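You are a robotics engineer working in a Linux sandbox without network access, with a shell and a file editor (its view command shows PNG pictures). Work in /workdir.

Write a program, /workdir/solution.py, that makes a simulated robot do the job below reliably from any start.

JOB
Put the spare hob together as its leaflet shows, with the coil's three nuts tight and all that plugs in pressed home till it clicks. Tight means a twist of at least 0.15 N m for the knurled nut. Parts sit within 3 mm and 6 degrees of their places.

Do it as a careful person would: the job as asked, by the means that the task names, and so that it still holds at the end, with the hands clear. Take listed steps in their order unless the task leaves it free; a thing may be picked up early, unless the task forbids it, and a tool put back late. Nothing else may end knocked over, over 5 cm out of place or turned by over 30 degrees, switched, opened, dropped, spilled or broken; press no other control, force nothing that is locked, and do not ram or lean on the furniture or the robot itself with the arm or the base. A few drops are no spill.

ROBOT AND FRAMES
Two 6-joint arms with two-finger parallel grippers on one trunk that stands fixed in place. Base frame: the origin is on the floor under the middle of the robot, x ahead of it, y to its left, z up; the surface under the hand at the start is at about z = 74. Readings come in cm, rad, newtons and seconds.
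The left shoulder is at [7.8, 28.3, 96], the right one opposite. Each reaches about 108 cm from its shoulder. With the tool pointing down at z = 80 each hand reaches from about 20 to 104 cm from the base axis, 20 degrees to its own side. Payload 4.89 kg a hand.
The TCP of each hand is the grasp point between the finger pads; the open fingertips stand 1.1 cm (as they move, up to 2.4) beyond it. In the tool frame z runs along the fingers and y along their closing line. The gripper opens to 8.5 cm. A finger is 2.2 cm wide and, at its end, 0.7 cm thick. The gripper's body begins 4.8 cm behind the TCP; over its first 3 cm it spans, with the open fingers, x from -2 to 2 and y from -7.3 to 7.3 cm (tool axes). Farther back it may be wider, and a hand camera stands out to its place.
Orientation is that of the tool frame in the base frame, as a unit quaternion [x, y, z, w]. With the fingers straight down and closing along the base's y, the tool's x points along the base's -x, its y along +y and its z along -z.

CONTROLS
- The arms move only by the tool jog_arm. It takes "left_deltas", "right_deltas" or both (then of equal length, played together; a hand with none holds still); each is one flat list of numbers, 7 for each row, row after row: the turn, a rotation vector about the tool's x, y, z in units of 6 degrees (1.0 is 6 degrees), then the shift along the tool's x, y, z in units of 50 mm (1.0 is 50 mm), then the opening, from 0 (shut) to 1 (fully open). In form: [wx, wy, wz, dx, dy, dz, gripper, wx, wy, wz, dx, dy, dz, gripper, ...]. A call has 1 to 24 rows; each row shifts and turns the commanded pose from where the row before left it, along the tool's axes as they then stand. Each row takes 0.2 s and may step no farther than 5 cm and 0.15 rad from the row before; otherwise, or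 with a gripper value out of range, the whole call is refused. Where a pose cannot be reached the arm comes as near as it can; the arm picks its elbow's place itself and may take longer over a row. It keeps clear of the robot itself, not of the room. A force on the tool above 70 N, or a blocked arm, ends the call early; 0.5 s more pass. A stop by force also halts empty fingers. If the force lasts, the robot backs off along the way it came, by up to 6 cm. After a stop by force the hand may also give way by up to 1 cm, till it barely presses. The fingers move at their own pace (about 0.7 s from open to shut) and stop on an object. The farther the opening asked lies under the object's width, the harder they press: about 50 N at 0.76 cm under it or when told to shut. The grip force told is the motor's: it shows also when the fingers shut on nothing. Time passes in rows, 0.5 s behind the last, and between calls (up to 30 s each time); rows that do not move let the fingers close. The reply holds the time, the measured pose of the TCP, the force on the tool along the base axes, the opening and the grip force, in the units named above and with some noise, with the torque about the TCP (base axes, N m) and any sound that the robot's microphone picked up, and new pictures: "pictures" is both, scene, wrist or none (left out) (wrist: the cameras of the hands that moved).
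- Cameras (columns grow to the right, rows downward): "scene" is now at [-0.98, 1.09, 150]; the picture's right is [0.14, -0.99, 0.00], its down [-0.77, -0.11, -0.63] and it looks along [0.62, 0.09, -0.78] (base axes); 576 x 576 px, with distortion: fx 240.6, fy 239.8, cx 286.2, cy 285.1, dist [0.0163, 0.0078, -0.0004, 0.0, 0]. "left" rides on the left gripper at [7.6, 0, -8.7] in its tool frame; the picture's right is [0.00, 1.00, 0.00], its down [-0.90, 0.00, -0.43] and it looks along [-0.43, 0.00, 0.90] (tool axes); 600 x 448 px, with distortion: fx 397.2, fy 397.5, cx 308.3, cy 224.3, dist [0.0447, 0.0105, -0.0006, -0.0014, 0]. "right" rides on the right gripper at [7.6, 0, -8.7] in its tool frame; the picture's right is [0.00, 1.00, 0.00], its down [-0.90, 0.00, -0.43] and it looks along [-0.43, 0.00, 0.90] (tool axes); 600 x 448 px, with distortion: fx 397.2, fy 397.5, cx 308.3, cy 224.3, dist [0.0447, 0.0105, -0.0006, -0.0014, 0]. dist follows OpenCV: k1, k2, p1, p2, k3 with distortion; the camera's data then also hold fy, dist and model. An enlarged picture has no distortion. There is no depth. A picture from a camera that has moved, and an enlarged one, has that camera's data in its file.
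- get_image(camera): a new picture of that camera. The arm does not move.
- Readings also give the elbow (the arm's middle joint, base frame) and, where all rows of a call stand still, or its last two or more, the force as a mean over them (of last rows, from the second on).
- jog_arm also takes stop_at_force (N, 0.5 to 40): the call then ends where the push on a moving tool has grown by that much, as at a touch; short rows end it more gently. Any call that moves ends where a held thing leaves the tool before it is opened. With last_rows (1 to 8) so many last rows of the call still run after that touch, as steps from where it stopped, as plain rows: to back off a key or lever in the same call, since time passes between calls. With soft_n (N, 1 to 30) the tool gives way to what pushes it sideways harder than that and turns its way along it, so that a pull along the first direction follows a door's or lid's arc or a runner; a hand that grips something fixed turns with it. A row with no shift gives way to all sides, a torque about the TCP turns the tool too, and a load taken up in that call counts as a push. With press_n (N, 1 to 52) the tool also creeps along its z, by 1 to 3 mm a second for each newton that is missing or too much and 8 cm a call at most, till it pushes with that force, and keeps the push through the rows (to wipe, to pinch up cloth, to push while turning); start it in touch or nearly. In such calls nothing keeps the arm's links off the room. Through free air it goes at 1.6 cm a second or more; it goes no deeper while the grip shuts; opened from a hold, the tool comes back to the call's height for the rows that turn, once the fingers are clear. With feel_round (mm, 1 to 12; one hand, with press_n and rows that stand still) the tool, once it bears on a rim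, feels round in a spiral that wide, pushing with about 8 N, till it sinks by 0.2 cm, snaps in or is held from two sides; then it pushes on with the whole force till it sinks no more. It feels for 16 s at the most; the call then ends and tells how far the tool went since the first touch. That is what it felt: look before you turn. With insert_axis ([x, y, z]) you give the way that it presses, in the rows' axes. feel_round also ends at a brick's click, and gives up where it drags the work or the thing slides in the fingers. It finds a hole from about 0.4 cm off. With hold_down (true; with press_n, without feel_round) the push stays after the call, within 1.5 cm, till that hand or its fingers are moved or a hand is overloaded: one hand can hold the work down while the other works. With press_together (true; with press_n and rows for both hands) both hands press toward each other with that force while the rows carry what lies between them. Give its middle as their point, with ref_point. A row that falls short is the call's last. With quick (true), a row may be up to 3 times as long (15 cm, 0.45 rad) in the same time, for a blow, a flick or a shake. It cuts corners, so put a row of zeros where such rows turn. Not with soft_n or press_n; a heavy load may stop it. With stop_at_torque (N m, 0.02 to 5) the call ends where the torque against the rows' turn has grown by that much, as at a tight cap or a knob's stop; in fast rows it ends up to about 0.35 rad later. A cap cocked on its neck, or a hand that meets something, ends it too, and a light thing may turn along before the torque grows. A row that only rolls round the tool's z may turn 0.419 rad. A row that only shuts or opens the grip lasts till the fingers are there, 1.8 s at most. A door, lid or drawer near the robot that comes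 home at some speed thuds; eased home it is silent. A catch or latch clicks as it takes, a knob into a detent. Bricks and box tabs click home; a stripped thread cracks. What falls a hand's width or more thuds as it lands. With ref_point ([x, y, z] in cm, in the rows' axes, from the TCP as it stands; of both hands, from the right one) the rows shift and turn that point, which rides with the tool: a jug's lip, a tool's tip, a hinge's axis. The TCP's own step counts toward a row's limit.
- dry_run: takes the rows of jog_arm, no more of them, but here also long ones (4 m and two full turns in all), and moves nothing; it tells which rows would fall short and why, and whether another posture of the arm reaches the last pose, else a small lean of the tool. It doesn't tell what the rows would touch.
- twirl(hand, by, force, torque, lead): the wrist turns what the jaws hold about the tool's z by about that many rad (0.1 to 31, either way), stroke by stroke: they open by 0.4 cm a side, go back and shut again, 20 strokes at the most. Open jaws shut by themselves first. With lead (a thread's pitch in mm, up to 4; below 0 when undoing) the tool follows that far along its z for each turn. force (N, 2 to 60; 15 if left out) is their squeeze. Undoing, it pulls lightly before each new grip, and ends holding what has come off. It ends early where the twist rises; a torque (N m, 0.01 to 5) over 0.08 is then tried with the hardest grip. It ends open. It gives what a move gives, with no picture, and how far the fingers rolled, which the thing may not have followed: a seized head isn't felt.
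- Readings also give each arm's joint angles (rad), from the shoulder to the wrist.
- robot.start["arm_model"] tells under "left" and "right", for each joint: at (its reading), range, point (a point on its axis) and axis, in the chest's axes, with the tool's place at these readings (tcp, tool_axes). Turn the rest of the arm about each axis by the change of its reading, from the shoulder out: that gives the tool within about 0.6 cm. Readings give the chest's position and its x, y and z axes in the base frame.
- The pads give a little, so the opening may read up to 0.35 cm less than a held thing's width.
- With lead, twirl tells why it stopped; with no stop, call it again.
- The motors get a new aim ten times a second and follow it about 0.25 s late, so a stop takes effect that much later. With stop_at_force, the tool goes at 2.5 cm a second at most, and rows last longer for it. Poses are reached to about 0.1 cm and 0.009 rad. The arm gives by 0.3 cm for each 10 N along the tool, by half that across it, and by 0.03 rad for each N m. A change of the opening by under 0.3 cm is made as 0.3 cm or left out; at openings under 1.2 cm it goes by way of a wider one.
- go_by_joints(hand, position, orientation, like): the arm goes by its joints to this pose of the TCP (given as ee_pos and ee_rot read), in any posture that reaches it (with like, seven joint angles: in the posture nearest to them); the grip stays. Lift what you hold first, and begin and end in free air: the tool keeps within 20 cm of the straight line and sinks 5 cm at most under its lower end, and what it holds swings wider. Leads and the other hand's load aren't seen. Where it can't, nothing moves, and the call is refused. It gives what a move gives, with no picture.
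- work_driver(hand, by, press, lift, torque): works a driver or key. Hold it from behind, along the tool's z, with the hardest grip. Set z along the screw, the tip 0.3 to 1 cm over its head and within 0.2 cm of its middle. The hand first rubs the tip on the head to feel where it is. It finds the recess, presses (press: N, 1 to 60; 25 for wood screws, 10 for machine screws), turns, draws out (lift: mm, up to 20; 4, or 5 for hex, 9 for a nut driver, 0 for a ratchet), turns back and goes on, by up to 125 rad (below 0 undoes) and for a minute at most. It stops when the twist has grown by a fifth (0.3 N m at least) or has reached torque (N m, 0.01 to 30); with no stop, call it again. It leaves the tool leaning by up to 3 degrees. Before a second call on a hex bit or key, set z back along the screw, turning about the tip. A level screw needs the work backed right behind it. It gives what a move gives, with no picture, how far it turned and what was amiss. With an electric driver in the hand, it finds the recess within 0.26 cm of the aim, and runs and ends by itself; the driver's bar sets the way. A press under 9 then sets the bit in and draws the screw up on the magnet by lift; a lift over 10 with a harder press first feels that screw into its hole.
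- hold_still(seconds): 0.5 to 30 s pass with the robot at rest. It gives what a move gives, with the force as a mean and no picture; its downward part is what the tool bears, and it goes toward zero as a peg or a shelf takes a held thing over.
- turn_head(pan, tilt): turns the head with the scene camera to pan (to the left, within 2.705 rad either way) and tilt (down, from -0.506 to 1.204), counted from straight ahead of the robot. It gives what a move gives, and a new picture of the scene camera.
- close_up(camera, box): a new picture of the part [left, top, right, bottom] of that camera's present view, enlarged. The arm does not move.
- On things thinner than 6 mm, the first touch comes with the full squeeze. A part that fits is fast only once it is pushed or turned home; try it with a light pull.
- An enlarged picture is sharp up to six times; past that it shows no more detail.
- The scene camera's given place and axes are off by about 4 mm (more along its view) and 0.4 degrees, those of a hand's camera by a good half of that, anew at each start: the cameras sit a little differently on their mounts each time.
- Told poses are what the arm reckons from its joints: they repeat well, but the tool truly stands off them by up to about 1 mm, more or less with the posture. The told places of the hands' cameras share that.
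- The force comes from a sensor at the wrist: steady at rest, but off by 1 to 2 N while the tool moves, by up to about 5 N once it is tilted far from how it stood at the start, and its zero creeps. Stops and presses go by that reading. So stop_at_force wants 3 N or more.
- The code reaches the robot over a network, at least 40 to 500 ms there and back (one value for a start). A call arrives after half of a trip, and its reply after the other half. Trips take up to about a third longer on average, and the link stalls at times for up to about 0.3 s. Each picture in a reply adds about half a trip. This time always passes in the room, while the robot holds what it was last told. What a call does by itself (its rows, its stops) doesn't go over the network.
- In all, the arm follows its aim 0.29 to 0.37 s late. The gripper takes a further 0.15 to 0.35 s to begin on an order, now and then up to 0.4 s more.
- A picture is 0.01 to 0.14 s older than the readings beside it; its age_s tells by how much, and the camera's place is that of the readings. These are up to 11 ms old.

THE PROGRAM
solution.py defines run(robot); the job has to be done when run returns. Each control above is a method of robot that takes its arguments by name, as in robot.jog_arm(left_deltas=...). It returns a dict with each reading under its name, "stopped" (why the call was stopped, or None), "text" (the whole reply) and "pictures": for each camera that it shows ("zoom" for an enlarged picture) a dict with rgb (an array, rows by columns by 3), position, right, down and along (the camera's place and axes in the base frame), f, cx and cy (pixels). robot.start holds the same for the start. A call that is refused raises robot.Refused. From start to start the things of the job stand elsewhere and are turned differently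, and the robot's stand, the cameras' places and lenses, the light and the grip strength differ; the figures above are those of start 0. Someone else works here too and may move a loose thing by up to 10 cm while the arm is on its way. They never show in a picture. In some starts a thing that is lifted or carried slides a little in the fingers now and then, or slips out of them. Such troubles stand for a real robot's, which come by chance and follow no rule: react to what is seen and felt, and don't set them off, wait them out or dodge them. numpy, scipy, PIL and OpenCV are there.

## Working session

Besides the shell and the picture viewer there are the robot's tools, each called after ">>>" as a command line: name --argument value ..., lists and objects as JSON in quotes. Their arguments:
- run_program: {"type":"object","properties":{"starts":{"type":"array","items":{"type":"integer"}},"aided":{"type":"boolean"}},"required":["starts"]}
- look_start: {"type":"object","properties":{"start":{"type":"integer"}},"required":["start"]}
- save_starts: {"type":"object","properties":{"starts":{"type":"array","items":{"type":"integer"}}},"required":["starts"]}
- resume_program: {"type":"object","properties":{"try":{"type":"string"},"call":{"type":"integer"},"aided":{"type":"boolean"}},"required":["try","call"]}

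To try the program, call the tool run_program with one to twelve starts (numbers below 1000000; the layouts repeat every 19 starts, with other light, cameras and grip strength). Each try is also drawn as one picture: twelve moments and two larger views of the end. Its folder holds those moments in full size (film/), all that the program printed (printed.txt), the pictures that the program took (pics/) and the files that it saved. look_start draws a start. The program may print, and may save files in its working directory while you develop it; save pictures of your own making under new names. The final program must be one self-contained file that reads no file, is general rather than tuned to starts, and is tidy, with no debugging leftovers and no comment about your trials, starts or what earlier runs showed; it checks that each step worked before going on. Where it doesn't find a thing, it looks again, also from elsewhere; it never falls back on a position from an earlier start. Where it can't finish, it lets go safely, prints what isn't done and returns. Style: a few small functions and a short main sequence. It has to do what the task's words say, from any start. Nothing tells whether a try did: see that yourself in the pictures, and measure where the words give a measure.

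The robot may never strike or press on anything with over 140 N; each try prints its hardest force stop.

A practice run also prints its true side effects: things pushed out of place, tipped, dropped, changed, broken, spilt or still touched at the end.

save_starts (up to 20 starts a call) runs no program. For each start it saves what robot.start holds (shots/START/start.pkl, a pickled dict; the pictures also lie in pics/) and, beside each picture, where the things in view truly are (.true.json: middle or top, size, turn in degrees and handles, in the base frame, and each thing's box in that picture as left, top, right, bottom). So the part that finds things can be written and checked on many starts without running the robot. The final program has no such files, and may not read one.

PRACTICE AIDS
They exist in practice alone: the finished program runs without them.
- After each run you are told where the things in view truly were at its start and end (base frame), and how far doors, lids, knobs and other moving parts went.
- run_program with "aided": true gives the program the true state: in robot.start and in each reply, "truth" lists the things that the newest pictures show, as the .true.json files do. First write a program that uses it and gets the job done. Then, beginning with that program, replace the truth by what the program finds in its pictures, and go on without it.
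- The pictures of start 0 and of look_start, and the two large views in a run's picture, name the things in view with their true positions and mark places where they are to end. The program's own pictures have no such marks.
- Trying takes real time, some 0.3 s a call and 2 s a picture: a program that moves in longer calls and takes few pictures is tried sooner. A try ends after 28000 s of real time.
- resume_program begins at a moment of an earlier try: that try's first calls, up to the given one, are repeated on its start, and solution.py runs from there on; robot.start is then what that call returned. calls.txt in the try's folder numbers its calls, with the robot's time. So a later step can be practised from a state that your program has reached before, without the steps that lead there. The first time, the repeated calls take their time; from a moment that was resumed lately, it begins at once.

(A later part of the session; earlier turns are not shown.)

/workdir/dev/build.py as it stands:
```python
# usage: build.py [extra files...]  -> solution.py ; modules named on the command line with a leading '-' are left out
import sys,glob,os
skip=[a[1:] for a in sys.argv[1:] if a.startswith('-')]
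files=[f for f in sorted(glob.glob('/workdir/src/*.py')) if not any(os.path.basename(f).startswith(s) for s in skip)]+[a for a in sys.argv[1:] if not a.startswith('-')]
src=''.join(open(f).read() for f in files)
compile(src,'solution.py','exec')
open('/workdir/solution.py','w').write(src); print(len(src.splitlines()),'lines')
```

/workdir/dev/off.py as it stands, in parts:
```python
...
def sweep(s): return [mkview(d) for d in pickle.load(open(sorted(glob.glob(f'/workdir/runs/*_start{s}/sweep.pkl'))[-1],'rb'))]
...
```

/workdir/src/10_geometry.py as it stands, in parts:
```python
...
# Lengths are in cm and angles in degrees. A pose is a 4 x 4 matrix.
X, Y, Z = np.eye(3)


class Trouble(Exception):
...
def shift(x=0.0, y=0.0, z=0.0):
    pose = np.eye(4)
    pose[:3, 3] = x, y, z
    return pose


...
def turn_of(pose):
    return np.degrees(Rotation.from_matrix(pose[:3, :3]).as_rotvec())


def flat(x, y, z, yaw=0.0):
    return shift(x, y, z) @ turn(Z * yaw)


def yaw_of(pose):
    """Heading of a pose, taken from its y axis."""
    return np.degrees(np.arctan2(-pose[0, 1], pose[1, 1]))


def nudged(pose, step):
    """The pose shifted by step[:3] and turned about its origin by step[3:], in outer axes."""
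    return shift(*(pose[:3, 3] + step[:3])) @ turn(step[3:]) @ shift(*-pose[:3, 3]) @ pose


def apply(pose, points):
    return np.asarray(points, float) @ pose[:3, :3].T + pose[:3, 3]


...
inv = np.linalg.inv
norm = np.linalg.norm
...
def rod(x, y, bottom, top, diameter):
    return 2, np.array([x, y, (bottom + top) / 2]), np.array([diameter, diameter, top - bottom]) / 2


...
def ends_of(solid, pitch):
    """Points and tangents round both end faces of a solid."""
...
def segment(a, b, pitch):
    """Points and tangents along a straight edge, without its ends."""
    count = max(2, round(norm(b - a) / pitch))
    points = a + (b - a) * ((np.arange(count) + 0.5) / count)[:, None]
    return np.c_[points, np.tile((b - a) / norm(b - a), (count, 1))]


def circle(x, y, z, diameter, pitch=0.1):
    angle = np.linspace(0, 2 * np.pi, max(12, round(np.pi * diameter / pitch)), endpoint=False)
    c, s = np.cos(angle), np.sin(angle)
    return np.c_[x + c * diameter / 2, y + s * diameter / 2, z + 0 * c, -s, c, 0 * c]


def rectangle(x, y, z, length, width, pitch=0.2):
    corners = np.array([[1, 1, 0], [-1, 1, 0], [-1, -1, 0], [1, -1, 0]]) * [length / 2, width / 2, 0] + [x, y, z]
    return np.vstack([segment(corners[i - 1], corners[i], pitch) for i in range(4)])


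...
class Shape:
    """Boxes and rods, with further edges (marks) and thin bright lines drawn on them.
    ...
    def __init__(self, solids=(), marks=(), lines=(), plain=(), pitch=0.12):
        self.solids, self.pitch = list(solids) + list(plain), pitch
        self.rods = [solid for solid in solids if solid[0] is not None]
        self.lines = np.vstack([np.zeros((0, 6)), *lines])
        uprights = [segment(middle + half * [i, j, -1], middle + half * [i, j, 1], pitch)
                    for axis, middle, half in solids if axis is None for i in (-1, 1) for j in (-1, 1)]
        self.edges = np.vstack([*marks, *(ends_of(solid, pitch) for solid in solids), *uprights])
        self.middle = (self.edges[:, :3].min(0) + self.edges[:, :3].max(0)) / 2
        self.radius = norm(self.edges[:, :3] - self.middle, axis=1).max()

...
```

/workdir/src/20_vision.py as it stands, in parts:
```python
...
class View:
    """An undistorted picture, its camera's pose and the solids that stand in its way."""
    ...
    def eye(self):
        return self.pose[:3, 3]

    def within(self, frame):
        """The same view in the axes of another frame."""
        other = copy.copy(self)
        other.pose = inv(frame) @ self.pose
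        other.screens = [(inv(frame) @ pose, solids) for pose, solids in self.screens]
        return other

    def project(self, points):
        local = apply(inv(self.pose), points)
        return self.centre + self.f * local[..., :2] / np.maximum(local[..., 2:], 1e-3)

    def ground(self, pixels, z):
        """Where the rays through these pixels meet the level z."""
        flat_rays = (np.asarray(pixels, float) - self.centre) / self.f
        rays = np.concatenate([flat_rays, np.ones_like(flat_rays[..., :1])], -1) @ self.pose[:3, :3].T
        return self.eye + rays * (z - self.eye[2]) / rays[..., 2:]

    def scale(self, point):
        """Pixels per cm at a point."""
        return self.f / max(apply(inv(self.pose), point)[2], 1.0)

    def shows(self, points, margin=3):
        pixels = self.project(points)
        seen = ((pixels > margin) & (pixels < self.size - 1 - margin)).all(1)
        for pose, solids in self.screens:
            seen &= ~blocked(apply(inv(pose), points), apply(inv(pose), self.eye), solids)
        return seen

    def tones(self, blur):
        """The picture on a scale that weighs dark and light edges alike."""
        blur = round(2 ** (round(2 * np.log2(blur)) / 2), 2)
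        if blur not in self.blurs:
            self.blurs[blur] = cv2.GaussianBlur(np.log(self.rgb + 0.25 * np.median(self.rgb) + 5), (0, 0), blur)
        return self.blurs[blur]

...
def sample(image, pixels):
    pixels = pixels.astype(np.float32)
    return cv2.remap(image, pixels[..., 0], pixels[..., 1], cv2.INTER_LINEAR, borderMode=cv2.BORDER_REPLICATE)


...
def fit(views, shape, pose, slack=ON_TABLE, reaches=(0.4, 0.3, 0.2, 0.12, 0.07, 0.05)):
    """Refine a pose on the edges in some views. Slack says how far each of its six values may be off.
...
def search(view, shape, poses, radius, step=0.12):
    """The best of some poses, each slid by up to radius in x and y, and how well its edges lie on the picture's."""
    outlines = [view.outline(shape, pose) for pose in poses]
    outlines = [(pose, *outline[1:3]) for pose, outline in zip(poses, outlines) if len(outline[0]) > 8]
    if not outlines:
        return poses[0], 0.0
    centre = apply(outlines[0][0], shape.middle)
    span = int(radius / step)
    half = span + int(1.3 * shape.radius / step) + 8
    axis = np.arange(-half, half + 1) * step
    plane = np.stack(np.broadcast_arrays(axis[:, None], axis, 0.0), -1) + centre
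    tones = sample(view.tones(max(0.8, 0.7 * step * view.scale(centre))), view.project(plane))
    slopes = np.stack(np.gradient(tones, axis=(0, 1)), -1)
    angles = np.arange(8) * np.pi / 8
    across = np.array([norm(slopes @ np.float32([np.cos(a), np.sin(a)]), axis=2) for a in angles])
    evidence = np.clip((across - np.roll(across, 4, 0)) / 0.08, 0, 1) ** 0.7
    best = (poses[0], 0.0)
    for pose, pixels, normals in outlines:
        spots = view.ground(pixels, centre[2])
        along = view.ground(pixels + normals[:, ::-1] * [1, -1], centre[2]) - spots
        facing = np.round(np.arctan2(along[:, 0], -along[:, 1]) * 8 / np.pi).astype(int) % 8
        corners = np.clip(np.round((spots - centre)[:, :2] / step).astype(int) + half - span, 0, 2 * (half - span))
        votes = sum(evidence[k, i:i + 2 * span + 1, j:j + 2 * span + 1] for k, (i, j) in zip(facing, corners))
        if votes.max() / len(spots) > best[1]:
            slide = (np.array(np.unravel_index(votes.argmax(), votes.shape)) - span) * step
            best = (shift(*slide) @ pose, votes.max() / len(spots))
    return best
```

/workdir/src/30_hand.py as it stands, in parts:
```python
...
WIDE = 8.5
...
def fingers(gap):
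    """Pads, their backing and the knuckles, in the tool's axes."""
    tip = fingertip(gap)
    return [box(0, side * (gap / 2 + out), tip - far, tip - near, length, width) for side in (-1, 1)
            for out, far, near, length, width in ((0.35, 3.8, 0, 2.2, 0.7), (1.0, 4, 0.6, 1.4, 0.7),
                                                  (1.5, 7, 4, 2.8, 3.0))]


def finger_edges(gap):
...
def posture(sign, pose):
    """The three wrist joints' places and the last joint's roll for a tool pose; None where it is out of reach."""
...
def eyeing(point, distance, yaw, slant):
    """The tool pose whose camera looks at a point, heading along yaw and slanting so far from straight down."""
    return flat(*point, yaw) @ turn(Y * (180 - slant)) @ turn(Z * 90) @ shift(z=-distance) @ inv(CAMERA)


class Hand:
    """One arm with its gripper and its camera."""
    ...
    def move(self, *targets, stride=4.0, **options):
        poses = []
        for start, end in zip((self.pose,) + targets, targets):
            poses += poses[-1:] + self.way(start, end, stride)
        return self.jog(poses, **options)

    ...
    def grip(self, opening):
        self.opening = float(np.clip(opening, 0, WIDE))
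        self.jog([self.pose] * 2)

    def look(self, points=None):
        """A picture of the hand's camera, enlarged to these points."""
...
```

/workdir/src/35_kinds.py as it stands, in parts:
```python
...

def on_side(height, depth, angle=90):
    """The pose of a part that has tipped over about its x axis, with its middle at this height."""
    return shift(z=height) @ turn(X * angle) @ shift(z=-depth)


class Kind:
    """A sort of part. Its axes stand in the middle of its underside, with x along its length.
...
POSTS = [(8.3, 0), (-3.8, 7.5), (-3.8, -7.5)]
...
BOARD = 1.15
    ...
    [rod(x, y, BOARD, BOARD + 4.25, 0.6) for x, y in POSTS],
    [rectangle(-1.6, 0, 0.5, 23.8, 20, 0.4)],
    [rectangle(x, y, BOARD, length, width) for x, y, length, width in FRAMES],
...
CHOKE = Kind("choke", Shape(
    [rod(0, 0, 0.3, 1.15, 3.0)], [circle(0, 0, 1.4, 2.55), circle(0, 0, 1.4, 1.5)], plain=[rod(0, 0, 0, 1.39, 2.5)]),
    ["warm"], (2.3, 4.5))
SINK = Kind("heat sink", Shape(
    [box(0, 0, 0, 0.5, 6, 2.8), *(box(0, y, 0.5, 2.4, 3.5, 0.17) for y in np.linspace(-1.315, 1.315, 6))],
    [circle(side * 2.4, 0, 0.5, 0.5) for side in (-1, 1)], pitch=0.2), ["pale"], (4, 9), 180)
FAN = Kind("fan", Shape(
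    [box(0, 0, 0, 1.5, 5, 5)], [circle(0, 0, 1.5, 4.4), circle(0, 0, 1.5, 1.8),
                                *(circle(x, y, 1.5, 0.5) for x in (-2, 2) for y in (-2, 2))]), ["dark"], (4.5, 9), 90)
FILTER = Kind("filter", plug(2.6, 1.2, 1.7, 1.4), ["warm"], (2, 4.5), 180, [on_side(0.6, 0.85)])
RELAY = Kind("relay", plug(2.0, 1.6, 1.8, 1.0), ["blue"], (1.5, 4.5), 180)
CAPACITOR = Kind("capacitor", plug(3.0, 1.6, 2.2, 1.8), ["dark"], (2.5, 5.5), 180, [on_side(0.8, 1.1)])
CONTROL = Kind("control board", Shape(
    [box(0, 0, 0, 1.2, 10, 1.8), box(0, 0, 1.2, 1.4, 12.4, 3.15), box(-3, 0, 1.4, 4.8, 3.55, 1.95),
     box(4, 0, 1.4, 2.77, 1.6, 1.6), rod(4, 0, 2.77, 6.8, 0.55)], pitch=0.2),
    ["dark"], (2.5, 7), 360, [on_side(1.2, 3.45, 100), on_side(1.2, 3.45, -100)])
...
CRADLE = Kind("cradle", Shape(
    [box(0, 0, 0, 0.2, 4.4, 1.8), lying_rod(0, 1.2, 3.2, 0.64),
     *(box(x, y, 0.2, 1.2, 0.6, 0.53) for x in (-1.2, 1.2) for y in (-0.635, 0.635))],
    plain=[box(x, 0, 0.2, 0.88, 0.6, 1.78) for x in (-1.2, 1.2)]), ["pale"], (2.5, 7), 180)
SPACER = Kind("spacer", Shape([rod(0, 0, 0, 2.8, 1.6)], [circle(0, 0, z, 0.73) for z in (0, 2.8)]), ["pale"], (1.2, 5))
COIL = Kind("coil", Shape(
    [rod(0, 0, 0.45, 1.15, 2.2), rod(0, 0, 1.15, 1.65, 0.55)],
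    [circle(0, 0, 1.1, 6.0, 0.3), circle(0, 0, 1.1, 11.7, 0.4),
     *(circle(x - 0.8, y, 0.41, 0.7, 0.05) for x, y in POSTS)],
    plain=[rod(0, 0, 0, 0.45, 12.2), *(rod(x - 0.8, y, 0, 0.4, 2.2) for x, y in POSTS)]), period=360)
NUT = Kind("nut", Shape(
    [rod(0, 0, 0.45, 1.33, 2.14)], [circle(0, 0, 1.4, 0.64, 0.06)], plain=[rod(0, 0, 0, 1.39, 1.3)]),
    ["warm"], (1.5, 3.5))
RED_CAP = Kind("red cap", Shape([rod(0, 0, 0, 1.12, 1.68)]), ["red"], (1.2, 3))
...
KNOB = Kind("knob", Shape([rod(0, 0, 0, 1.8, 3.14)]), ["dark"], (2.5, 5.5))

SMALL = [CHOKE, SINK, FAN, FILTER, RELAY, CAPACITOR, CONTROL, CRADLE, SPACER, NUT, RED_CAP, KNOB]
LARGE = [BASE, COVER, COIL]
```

View /workdir/tmp/a.png

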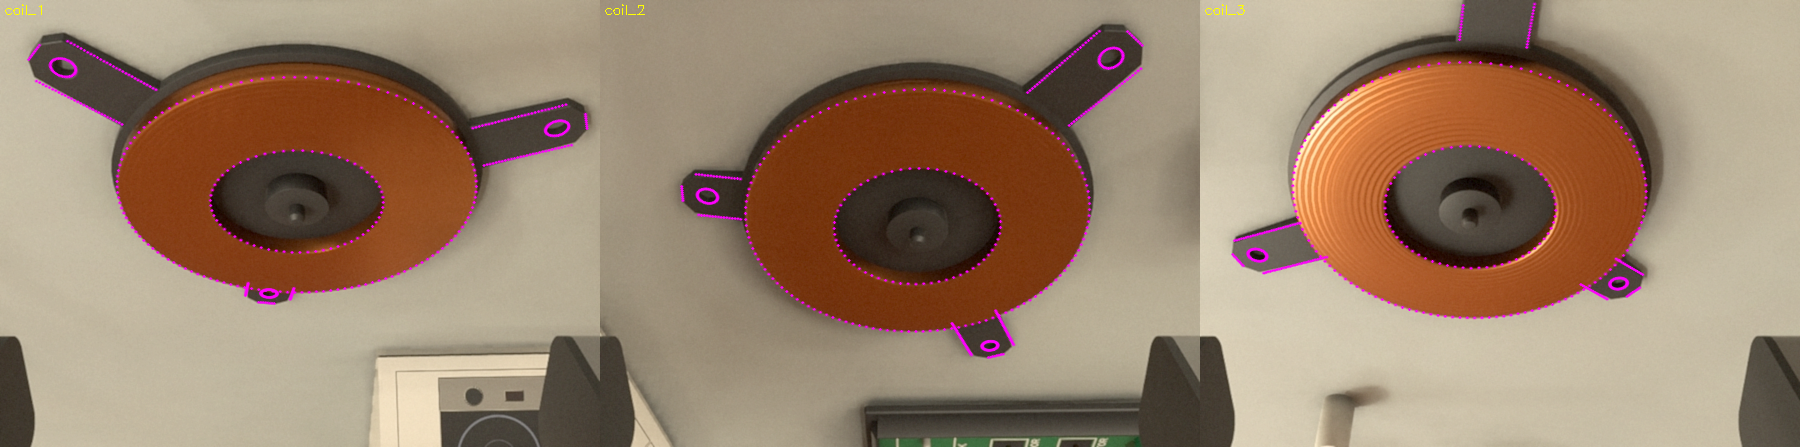

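```bash
cd /workdir && python3 - <<'E'
p='/workdir/src/35_kinds.py'; s=open(p).read()
a=s.index('COIL = '); b=s.index('NUT = ')
s=s[:a]+'''COIL = Kind("coil", Shape(
    [rod(0, 0, 1.15, 1.65, 0.55)],
    [circle(0, 0, 1.15, 2.2, 0.15), circle(0, 0, 1.11, 5.95, 0.3), circle(0, 0, 1.11, 12.17, 0.4),
     *(lug(x - 0.8, y) for x, y in POSTS)],
    plain=[rod(0, 0, 0, 1.1, 12.15), *(rod(x - 0.8, y, 0, 0.42, 2.0) for x, y in POSTS)]), period=360)
'''+s[b:]
s=s.replace('''def on_side(''','''def lug(x, y):
    """The edges of one of the coil's arms, which has its hole at x, y."""
    hole, out = np.array([x, y, 0.43]), np.array([x, y, 0]) / np.hypot(x, y)
    across = np.cross(Z, out)
    sides = [segment(hole + side * across + (6.3 - np.hypot(x, y)) * out, hole + side * across + 0.4 * out, 0.2)
             for side in (-1, 1)]
    return np.vstack([circle(*hole, 0.7, 0.06), *sides])


def on_side(''')
s=s.replace("[rectangle(-1.6, 0, 0.5, 23.8, 20, 0.4)],","[rectangle(-1.6, 0, 0.5, 23.8, 20, 0.5), rectangle(-1.6, 0, BOARD + 0.76, 22.5, 18.8, 0.5)],")
s=s.replace('''SMALL = [CHOKE, SINK, FAN, FILTER, RELAY, CAPACITOR, CONTROL, CRADLE, SPACER, NUT, RED_CAP, KNOB]''','''SMALL = [CHOKE, SINK, FAN, FILTER, RELAY, CAPACITOR, CONTROL, CRADLE, SPACER, NUT, RED_CAP, KNOB]''').replace('["red"]','["warm"]')
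open(p,'w').write(s)
p='/workdir/src/20_vision.py'; s=open(p).read()
s=s.replace("""    outlines = [(pose, *outline[1:3]) for pose, outline in zip(poses, outlines) if len(outline[0]) > 8]""","""    outlines = [(pose, pixels[::len(pixels) // 200 + 1], normals[::len(pixels) // 200 + 1])
                for pose, (_, pixels, normals, _) in zip(poses, outlines) if len(pixels) > 8]""")
open(p,'w').write(s)
E
cat > src/40_room.py <<'E'


# ---------------------------------------------------------------- the table and what lies on it

CELL = 0.2
CORNER = np.array([0.0, -80.0])
CELLS = np.moveaxis(np.mgrid[:650, :900], 0, -1) * CELL + CORNER


def disc(radius):
    return cv2.getStructuringElement(cv2.MORPH_ELLIPSE, (2 * round(radius) + 1,) * 2)


def paint(image, points, value):
    """Fill the outline round some points, given as column and row."""
    cv2.fillConvexPoly(image, cv2.convexHull(np.round(points * 8).astype(np.int32)), value, shift=3)


def colour_masks(view):
    """Where a picture shows the bare table, and where things of each colour."""
    slope = np.sqrt(sum(part ** 2 for part in np.gradient(view.tones(1.4), axis=(0, 1))).sum(2))
    smooth = cv2.morphologyEx(np.uint8(slope < 0.04), cv2.MORPH_OPEN, np.ones((5, 5)))

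    def brightest(mask):
        labels = cv2.connectedComponents(np.uint8(mask), connectivity=4)[1]
        return labels == 1 + np.bincount(labels.ravel(), (view.rgb.min(2) ** 2).ravel(), 2)[1:].argmax()

    tint = np.log((cv2.GaussianBlur(view.rgb, (0, 0), 1.2) + 2) / (np.median(view.rgb[brightest(smooth)], 0) + 2))
    light, warmth = tint.mean(2), tint[..., 0] - tint[..., 2]
    hue = norm(tint - light[..., None], axis=2)
    plain = (smooth > 0) & (hue < 0.11) & (light > -0.6)
    return brightest(plain), {"pale": ~plain, "dark": (light < -0.5) & (hue < 0.25),
                              "warm": warmth > 0.5, "blue": warmth < -0.5}


def patches(view, mask, level):
    """The middle and the width (cm) of each patch of a mask that lies wholly in the picture."""
    mask = cv2.morphologyEx(np.uint8(mask), cv2.MORPH_OPEN, np.ones((3, 3)))
    for outline in cv2.findContours(mask, cv2.RETR_LIST, cv2.CHAIN_APPROX_SIMPLE)[0]:
        pixel, radius = cv2.minEnclosingCircle(outline)
        if cv2.contourArea(outline, True) < -20 and outline.min() > 0 and (outline.max((0, 1)) < view.size - 1).all():
            middle = view.ground(pixel, level + 0.9)
            yield middle, 2 * radius / view.scale(middle)


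def locate(view, kind, rests, point, radius):
    """The pose in which a part of this kind, lying near a point in one of these ways, best fits a picture."""
    shape, best = kind.shape, (None, 0.0)
    step = max(0.1, shape.radius / 30, radius / 40)
    for rest in rests:
        upright = rest[2, 2] > 0.99
        yaws = np.arange(0, (kind.period if upright else 360) or 1, min(15, 100 * step / shape.radius))
        centred = shift(*-apply(rest, shape.middle)[:2]) @ rest
        pose, score = search(view, shape, [flat(*point[:2], 0, yaw) @ centred for yaw in yaws], radius, step)
        if kind in LARGE and score > 0.25:
            middle = apply(pose, shape.middle)
            yaws = yaw_of(pose) + np.add.outer([0, 90, 120, 180, 240, 270], np.arange(-3, 3.1)).ravel()
            pose, score = search(view, shape, [flat(*middle[:2], 0, yaw) @ centred for yaw in yaws], 2.0, 0.15)
        if score > 0.4:
            best = max(best, fit([view], shape, pose), key=lambda found: found[1])
    return best


class Thing:
    def __init__(self, kind, pose, score=1.0):
        self.kind, self.pose, self.score = kind, pose, score

    @property
    def middle(self):
        return apply(self.pose, self.kind.shape.middle)

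    def hulls(self):
        """Points round each of its solids."""
        return [apply(self.pose, hull) for hull in self.kind.shape.hulls]

    def silhouette(self, view, margin):
        mask = np.zeros(view.rgb.shape[:2], np.uint8)
        for hull in self.hulls():
            paint(mask, np.clip(view.project(hull), -3000, 3000), 1)
        return cv2.dilate(mask, disc(min(margin * view.scale(self.middle), 30))) > 0


class Room:
    """The table as far as it has been seen, the wall to its left and the things found on it."""

    def __init__(self):
        self.level, self.wall, self.front = 74.0, 55.0, 30.0
        self.bare = np.zeros(CELLS.shape[:2], bool)
        self.known = self.bare.copy()
        self.things = []

    def on_table(self, view, mask):
        """A mask of a picture, laid out on the table's cells."""
        points = np.dstack([CELLS, np.full(self.bare.shape, self.level)])
        pixels = view.project(points)
        inside = ((pixels >= 0) & (pixels <= view.size - 1)).all(2) & (norm(points - view.eye, axis=2) < 70)
        return inside & (sample(np.float32(mask), pixels) > 0.5)

    def note(self, view, bare):
        """Add the bare table that a picture shows."""
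        self.bare |= self.on_table(view, bare)
        rows, columns = np.flatnonzero(self.bare.sum(1) > 40), np.flatnonzero(self.bare.sum(0) > 25)
        if len(rows) and len(columns):
            self.front = CELLS[rows[0], 0, 0]
            runs = np.split(columns, np.flatnonzero(np.diff(columns) > 1) + 1)
            self.wall = CELLS[0, runs[np.argmax([run[0] < 600 and run[-1] for run in runs])][-1], 1] + 0.3

    def near_table(self, point):
        i, j = np.round((point[:2] - CORNER) / CELL).astype(int)
        return min(i, j) > 20 and self.bare[i - 20:i + 20, j - 20:j + 20].any() and point[1] < self.wall

    def inspect(self, hand):
        """Take a picture from where the hand is, and add the things in it that are not known yet."""
        view = hand.look()
        bare, colours = colour_masks(view)
        self.note(view, bare)
        for kind in LARGE:
            if not any(thing.kind is kind for thing in self.things):
                point = view.ground(view.size * [0.5, 0.4], self.level + kind.shape.middle[2])
                self.add(kind, *locate(view, kind, [shift(z=self.level)], point, 20))
        for colour in ("blue", "warm", "dark", "pale"):
            for middle, width in patches(view, colours[colour], self.level):
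                kinds = [kind for kind in SMALL if colour in kind.colours and kind.size[0] < width < kind.size[1]]
                if kinds and self.near_table(middle) and view.shows(middle[None])[0] and not self.explains(view, middle):
                    self.identify(hand, kinds, middle)
        for thing in self.things:
            self.known |= self.on_table(view, thing.silhouette(view, 1.0))

    def explains(self, view, point):
        column, row = view.project(point).astype(int)
        return any(norm(thing.middle[:2] - point[:2]) < thing.kind.shape.radius + 8
                   and thing.silhouette(view, 0.4)[row, column] for thing in self.things)

    def identify(self, hand, kinds, middle):
        """Enlarge a patch and find out which of these kinds it is."""
        reach = max(9.5 if kind is CONTROL else kind.shape.radius + 1 for kind in kinds)
        view = hand.look(middle + reach * np.vstack([np.eye(3), -np.eye(3)]) * [1, 1, 0.3])
        found = [(kind, *locate(view, kind, [shift(z=self.level) @ rest for rest in kind.rests], middle,
                                4.5 if kind is CONTROL else 1.3)) for kind in kinds]
        self.add(*max(found, key=lambda entry: entry[2]))

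    def add(self, kind, pose, score):
        if score > 0.55:
            self.things.append(Thing(kind, pose, score))
E
python3 - <<'E'
p='/workdir/src/10_geometry.py'; s=open(p).read()
s=s.replace("""        self.middle = (self""","""        self.hulls = [apply(shift(*middle), half * CUBE) if axis is None else ends_of((axis, middle, half), 1.0)[:, :3]
                      for axis, middle, half in self.solids]
        self.middle = (self""")
s=s.replace("X, Y, Z = np.eye(3)\n","X, Y, Z = np.eye(3)\nCUBE = np.array([[i, j, k] for i in (-1, 1) for j in (-1, 1) for k in (-1, 1)])\n")
open(p,'w').write(s)
p='/workdir/src/30_hand.py'; s=open(p).read()
s+='''
    def calibrate(self):
        """Find how the camera really sits on the hand, from where it sees the fingers."""
        steps = []
        for opening in (4, 6, WIDE):
            self.grip(opening)
            edges = finger_edges(self.gap)
            view = self.look(apply(self.pose, edges.edges[:, :3])).within(self.pose)
            view.screens = []
            seen, _ = search(view, edges, [shift(z=z) for z in np.arange(-0.8, 0.81, 0.1)], 0.8, 0.04)
            seen, score = fit([view], edges, seen, np.array([0.3, 0.3, 0.3, 0.6, 0.6, 0.6]), (0.08, 0.06, 0.05, 0.04))
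            if score > 0.75:
                error = inv(view.pose) @ inv(seen) @ view.pose
                steps.append([*error[:3, 3], *turn_of(error)])
        if steps:
            self.mount = self.mount @ nudged(np.eye(4), np.mean(steps, 0))
        return bool(steps)
'''
open(p,'w').write(s)
E
cat > dev/sweep.py <<'E'

import pickle
def run(robot):
    L,R=Hand(robot,'left',1),Hand(robot,'right',-1); room=Room()
    out=[]
    def rec(h,v): return dict(name='sw',side=h.side,rgb=v.rgb.astype(np.uint8),told=v.told,f=v.f,centre=v.centre,tool=h.pose,gap=h.gap,mount=h.mount)
    def go(h,x,y,yaw,slant,shoot=True):
        T=eyeing([x,y,112],0,yaw,slant)
        if posture(h.sign,T) is None: print('unreach',h.side,x,y)
        s=h.move(T)
        e=norm(h.pose[:3,3]-T[:3,3])
        if s or e>.5: print(h.side,x,y,s,e)
        if shoot:
            v=h.look(); d=rec(h,v); room.note(v,colour_masks(v)[0]); d['tiles']=[]
            for i in range(3):
                for j in range(3):
                    w=View(robot.close_up(camera=h.side,box=[200*i,149*j,200*i+200,149*j+150])['pictures']['zoom'])
                    d['tiles'].append((w.f,w.centre,cv2.imencode('.png',w.rgb.astype(np.uint8))[1]))
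            out.append(d)
    go(R,45,-35,0,0,0); R.calibrate()
    for x,y,s in((45,-35,0),(60,-35,12),(72,-35,25),(72,-8,25),(60,-8,12),(45,-8,0)): go(R,x,y,0,s)
    go(R,35,-45,0,25,0)
    go(L,45,20,0,0,0); L.calibrate()
    for x,y,w,s in((72,20,0,25),(60,20,0,12),(45,20,0,0),(50,24,90,35)): go(L,x,y,w,s)
    print(round(room.wall,2),round(room.front,2))
    for x in(55,78): go(L,x,room.wall-12,-90,0)
    pickle.dump(out,open('sweep.pkl','wb'))
E
python3 dev/build.py dev/sweep.py && python3 - <<'E'
exec(open('/workdir/dev/off.py').read())
for s in range(12):
    room=Room(); t=time.time()
    for v in sweep(s):
        if v.name=='sw': room.note(v,colour_masks(v)[0])
    print(s,room.wall,room.front,round(time.time()-t,1),[posture(1,eyeing([x,room.wall-12,112],0,-90,0))[0][0].round(1) if posture(1,eyeing([x,room.wall-12,112],0,-90,0)) else None for x in(55,78)])
E
df -h /workdir | tail -1
```

```text
726 lines
0 58.89999999999999 26.0 1.1 [array([ 43.8,  45. , 122.2]), array([ 67.2,  45.4, 122.4])]
1 58.89999999999999 44.400000000000006 1.1 [array([ 43.8,  45. , 122.2]), array([ 67.2,  45.4, 122.4])]
2 58.7 26.6 1.0 [array([ 43.8,  44.9, 122.2]), array([ 67.2,  45.2, 122.4])]
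3 58.500000000000014 24.6 1.0 [array([ 43.9,  44.7, 122.2]), array([ 67.2,  45. , 122.4])]
4 58.7 27.400000000000002 1.0 [array([ 43.8,  44.9, 122.2]), array([ 67.2,  45.2, 122.4])]
5 59.500000000000014 24.400000000000002 1.0 [array([ 43.6,  45.5, 122.1]), array([ 67.1,  45.9, 122.3])]
6 59.10000000000001 27.0 1.0 [array([ 43.7,  45.2, 122.2]), array([ 67.1,  45.5, 122.3])]
7 59.10000000000001 27.0 1.0 [array([ 43.7,  45.2, 122.2]), array([ 67.1,  45.5, 122.3])]
8 68.50000000000001 39.400000000000006 1.3 [array([ 41.8,  52.2, 121.3]), array([ 65.7,  53.4, 121.7])]
9 59.500000000000014 39.6 1.0 [array([ 43.6,  45.5, 122.1]), array([ 67.1,  45.9, 122.3])]
10 58.500000000000014 27.200000000000003 1.0 [array([ 43.9,  44.7, 122.2]), array([ 67.2,  45. , 122.4])]
11 58.89999999999999 26.0 1.0 [array([ 43.8,  45. , 122.2]), array([ 67.2,  45.4, 122.4])]
/dev/vda        252G  1.9G   80G   3% /
```

```bash
cd /workdir && cat >> dev/sweep.py <<'E'
    robot.turn_head(pan=-2.5,tilt=0)
    go(L,30,30,0,0,0)
E
python3 dev/build.py dev/sweep.py
```

```text
728 lines
```

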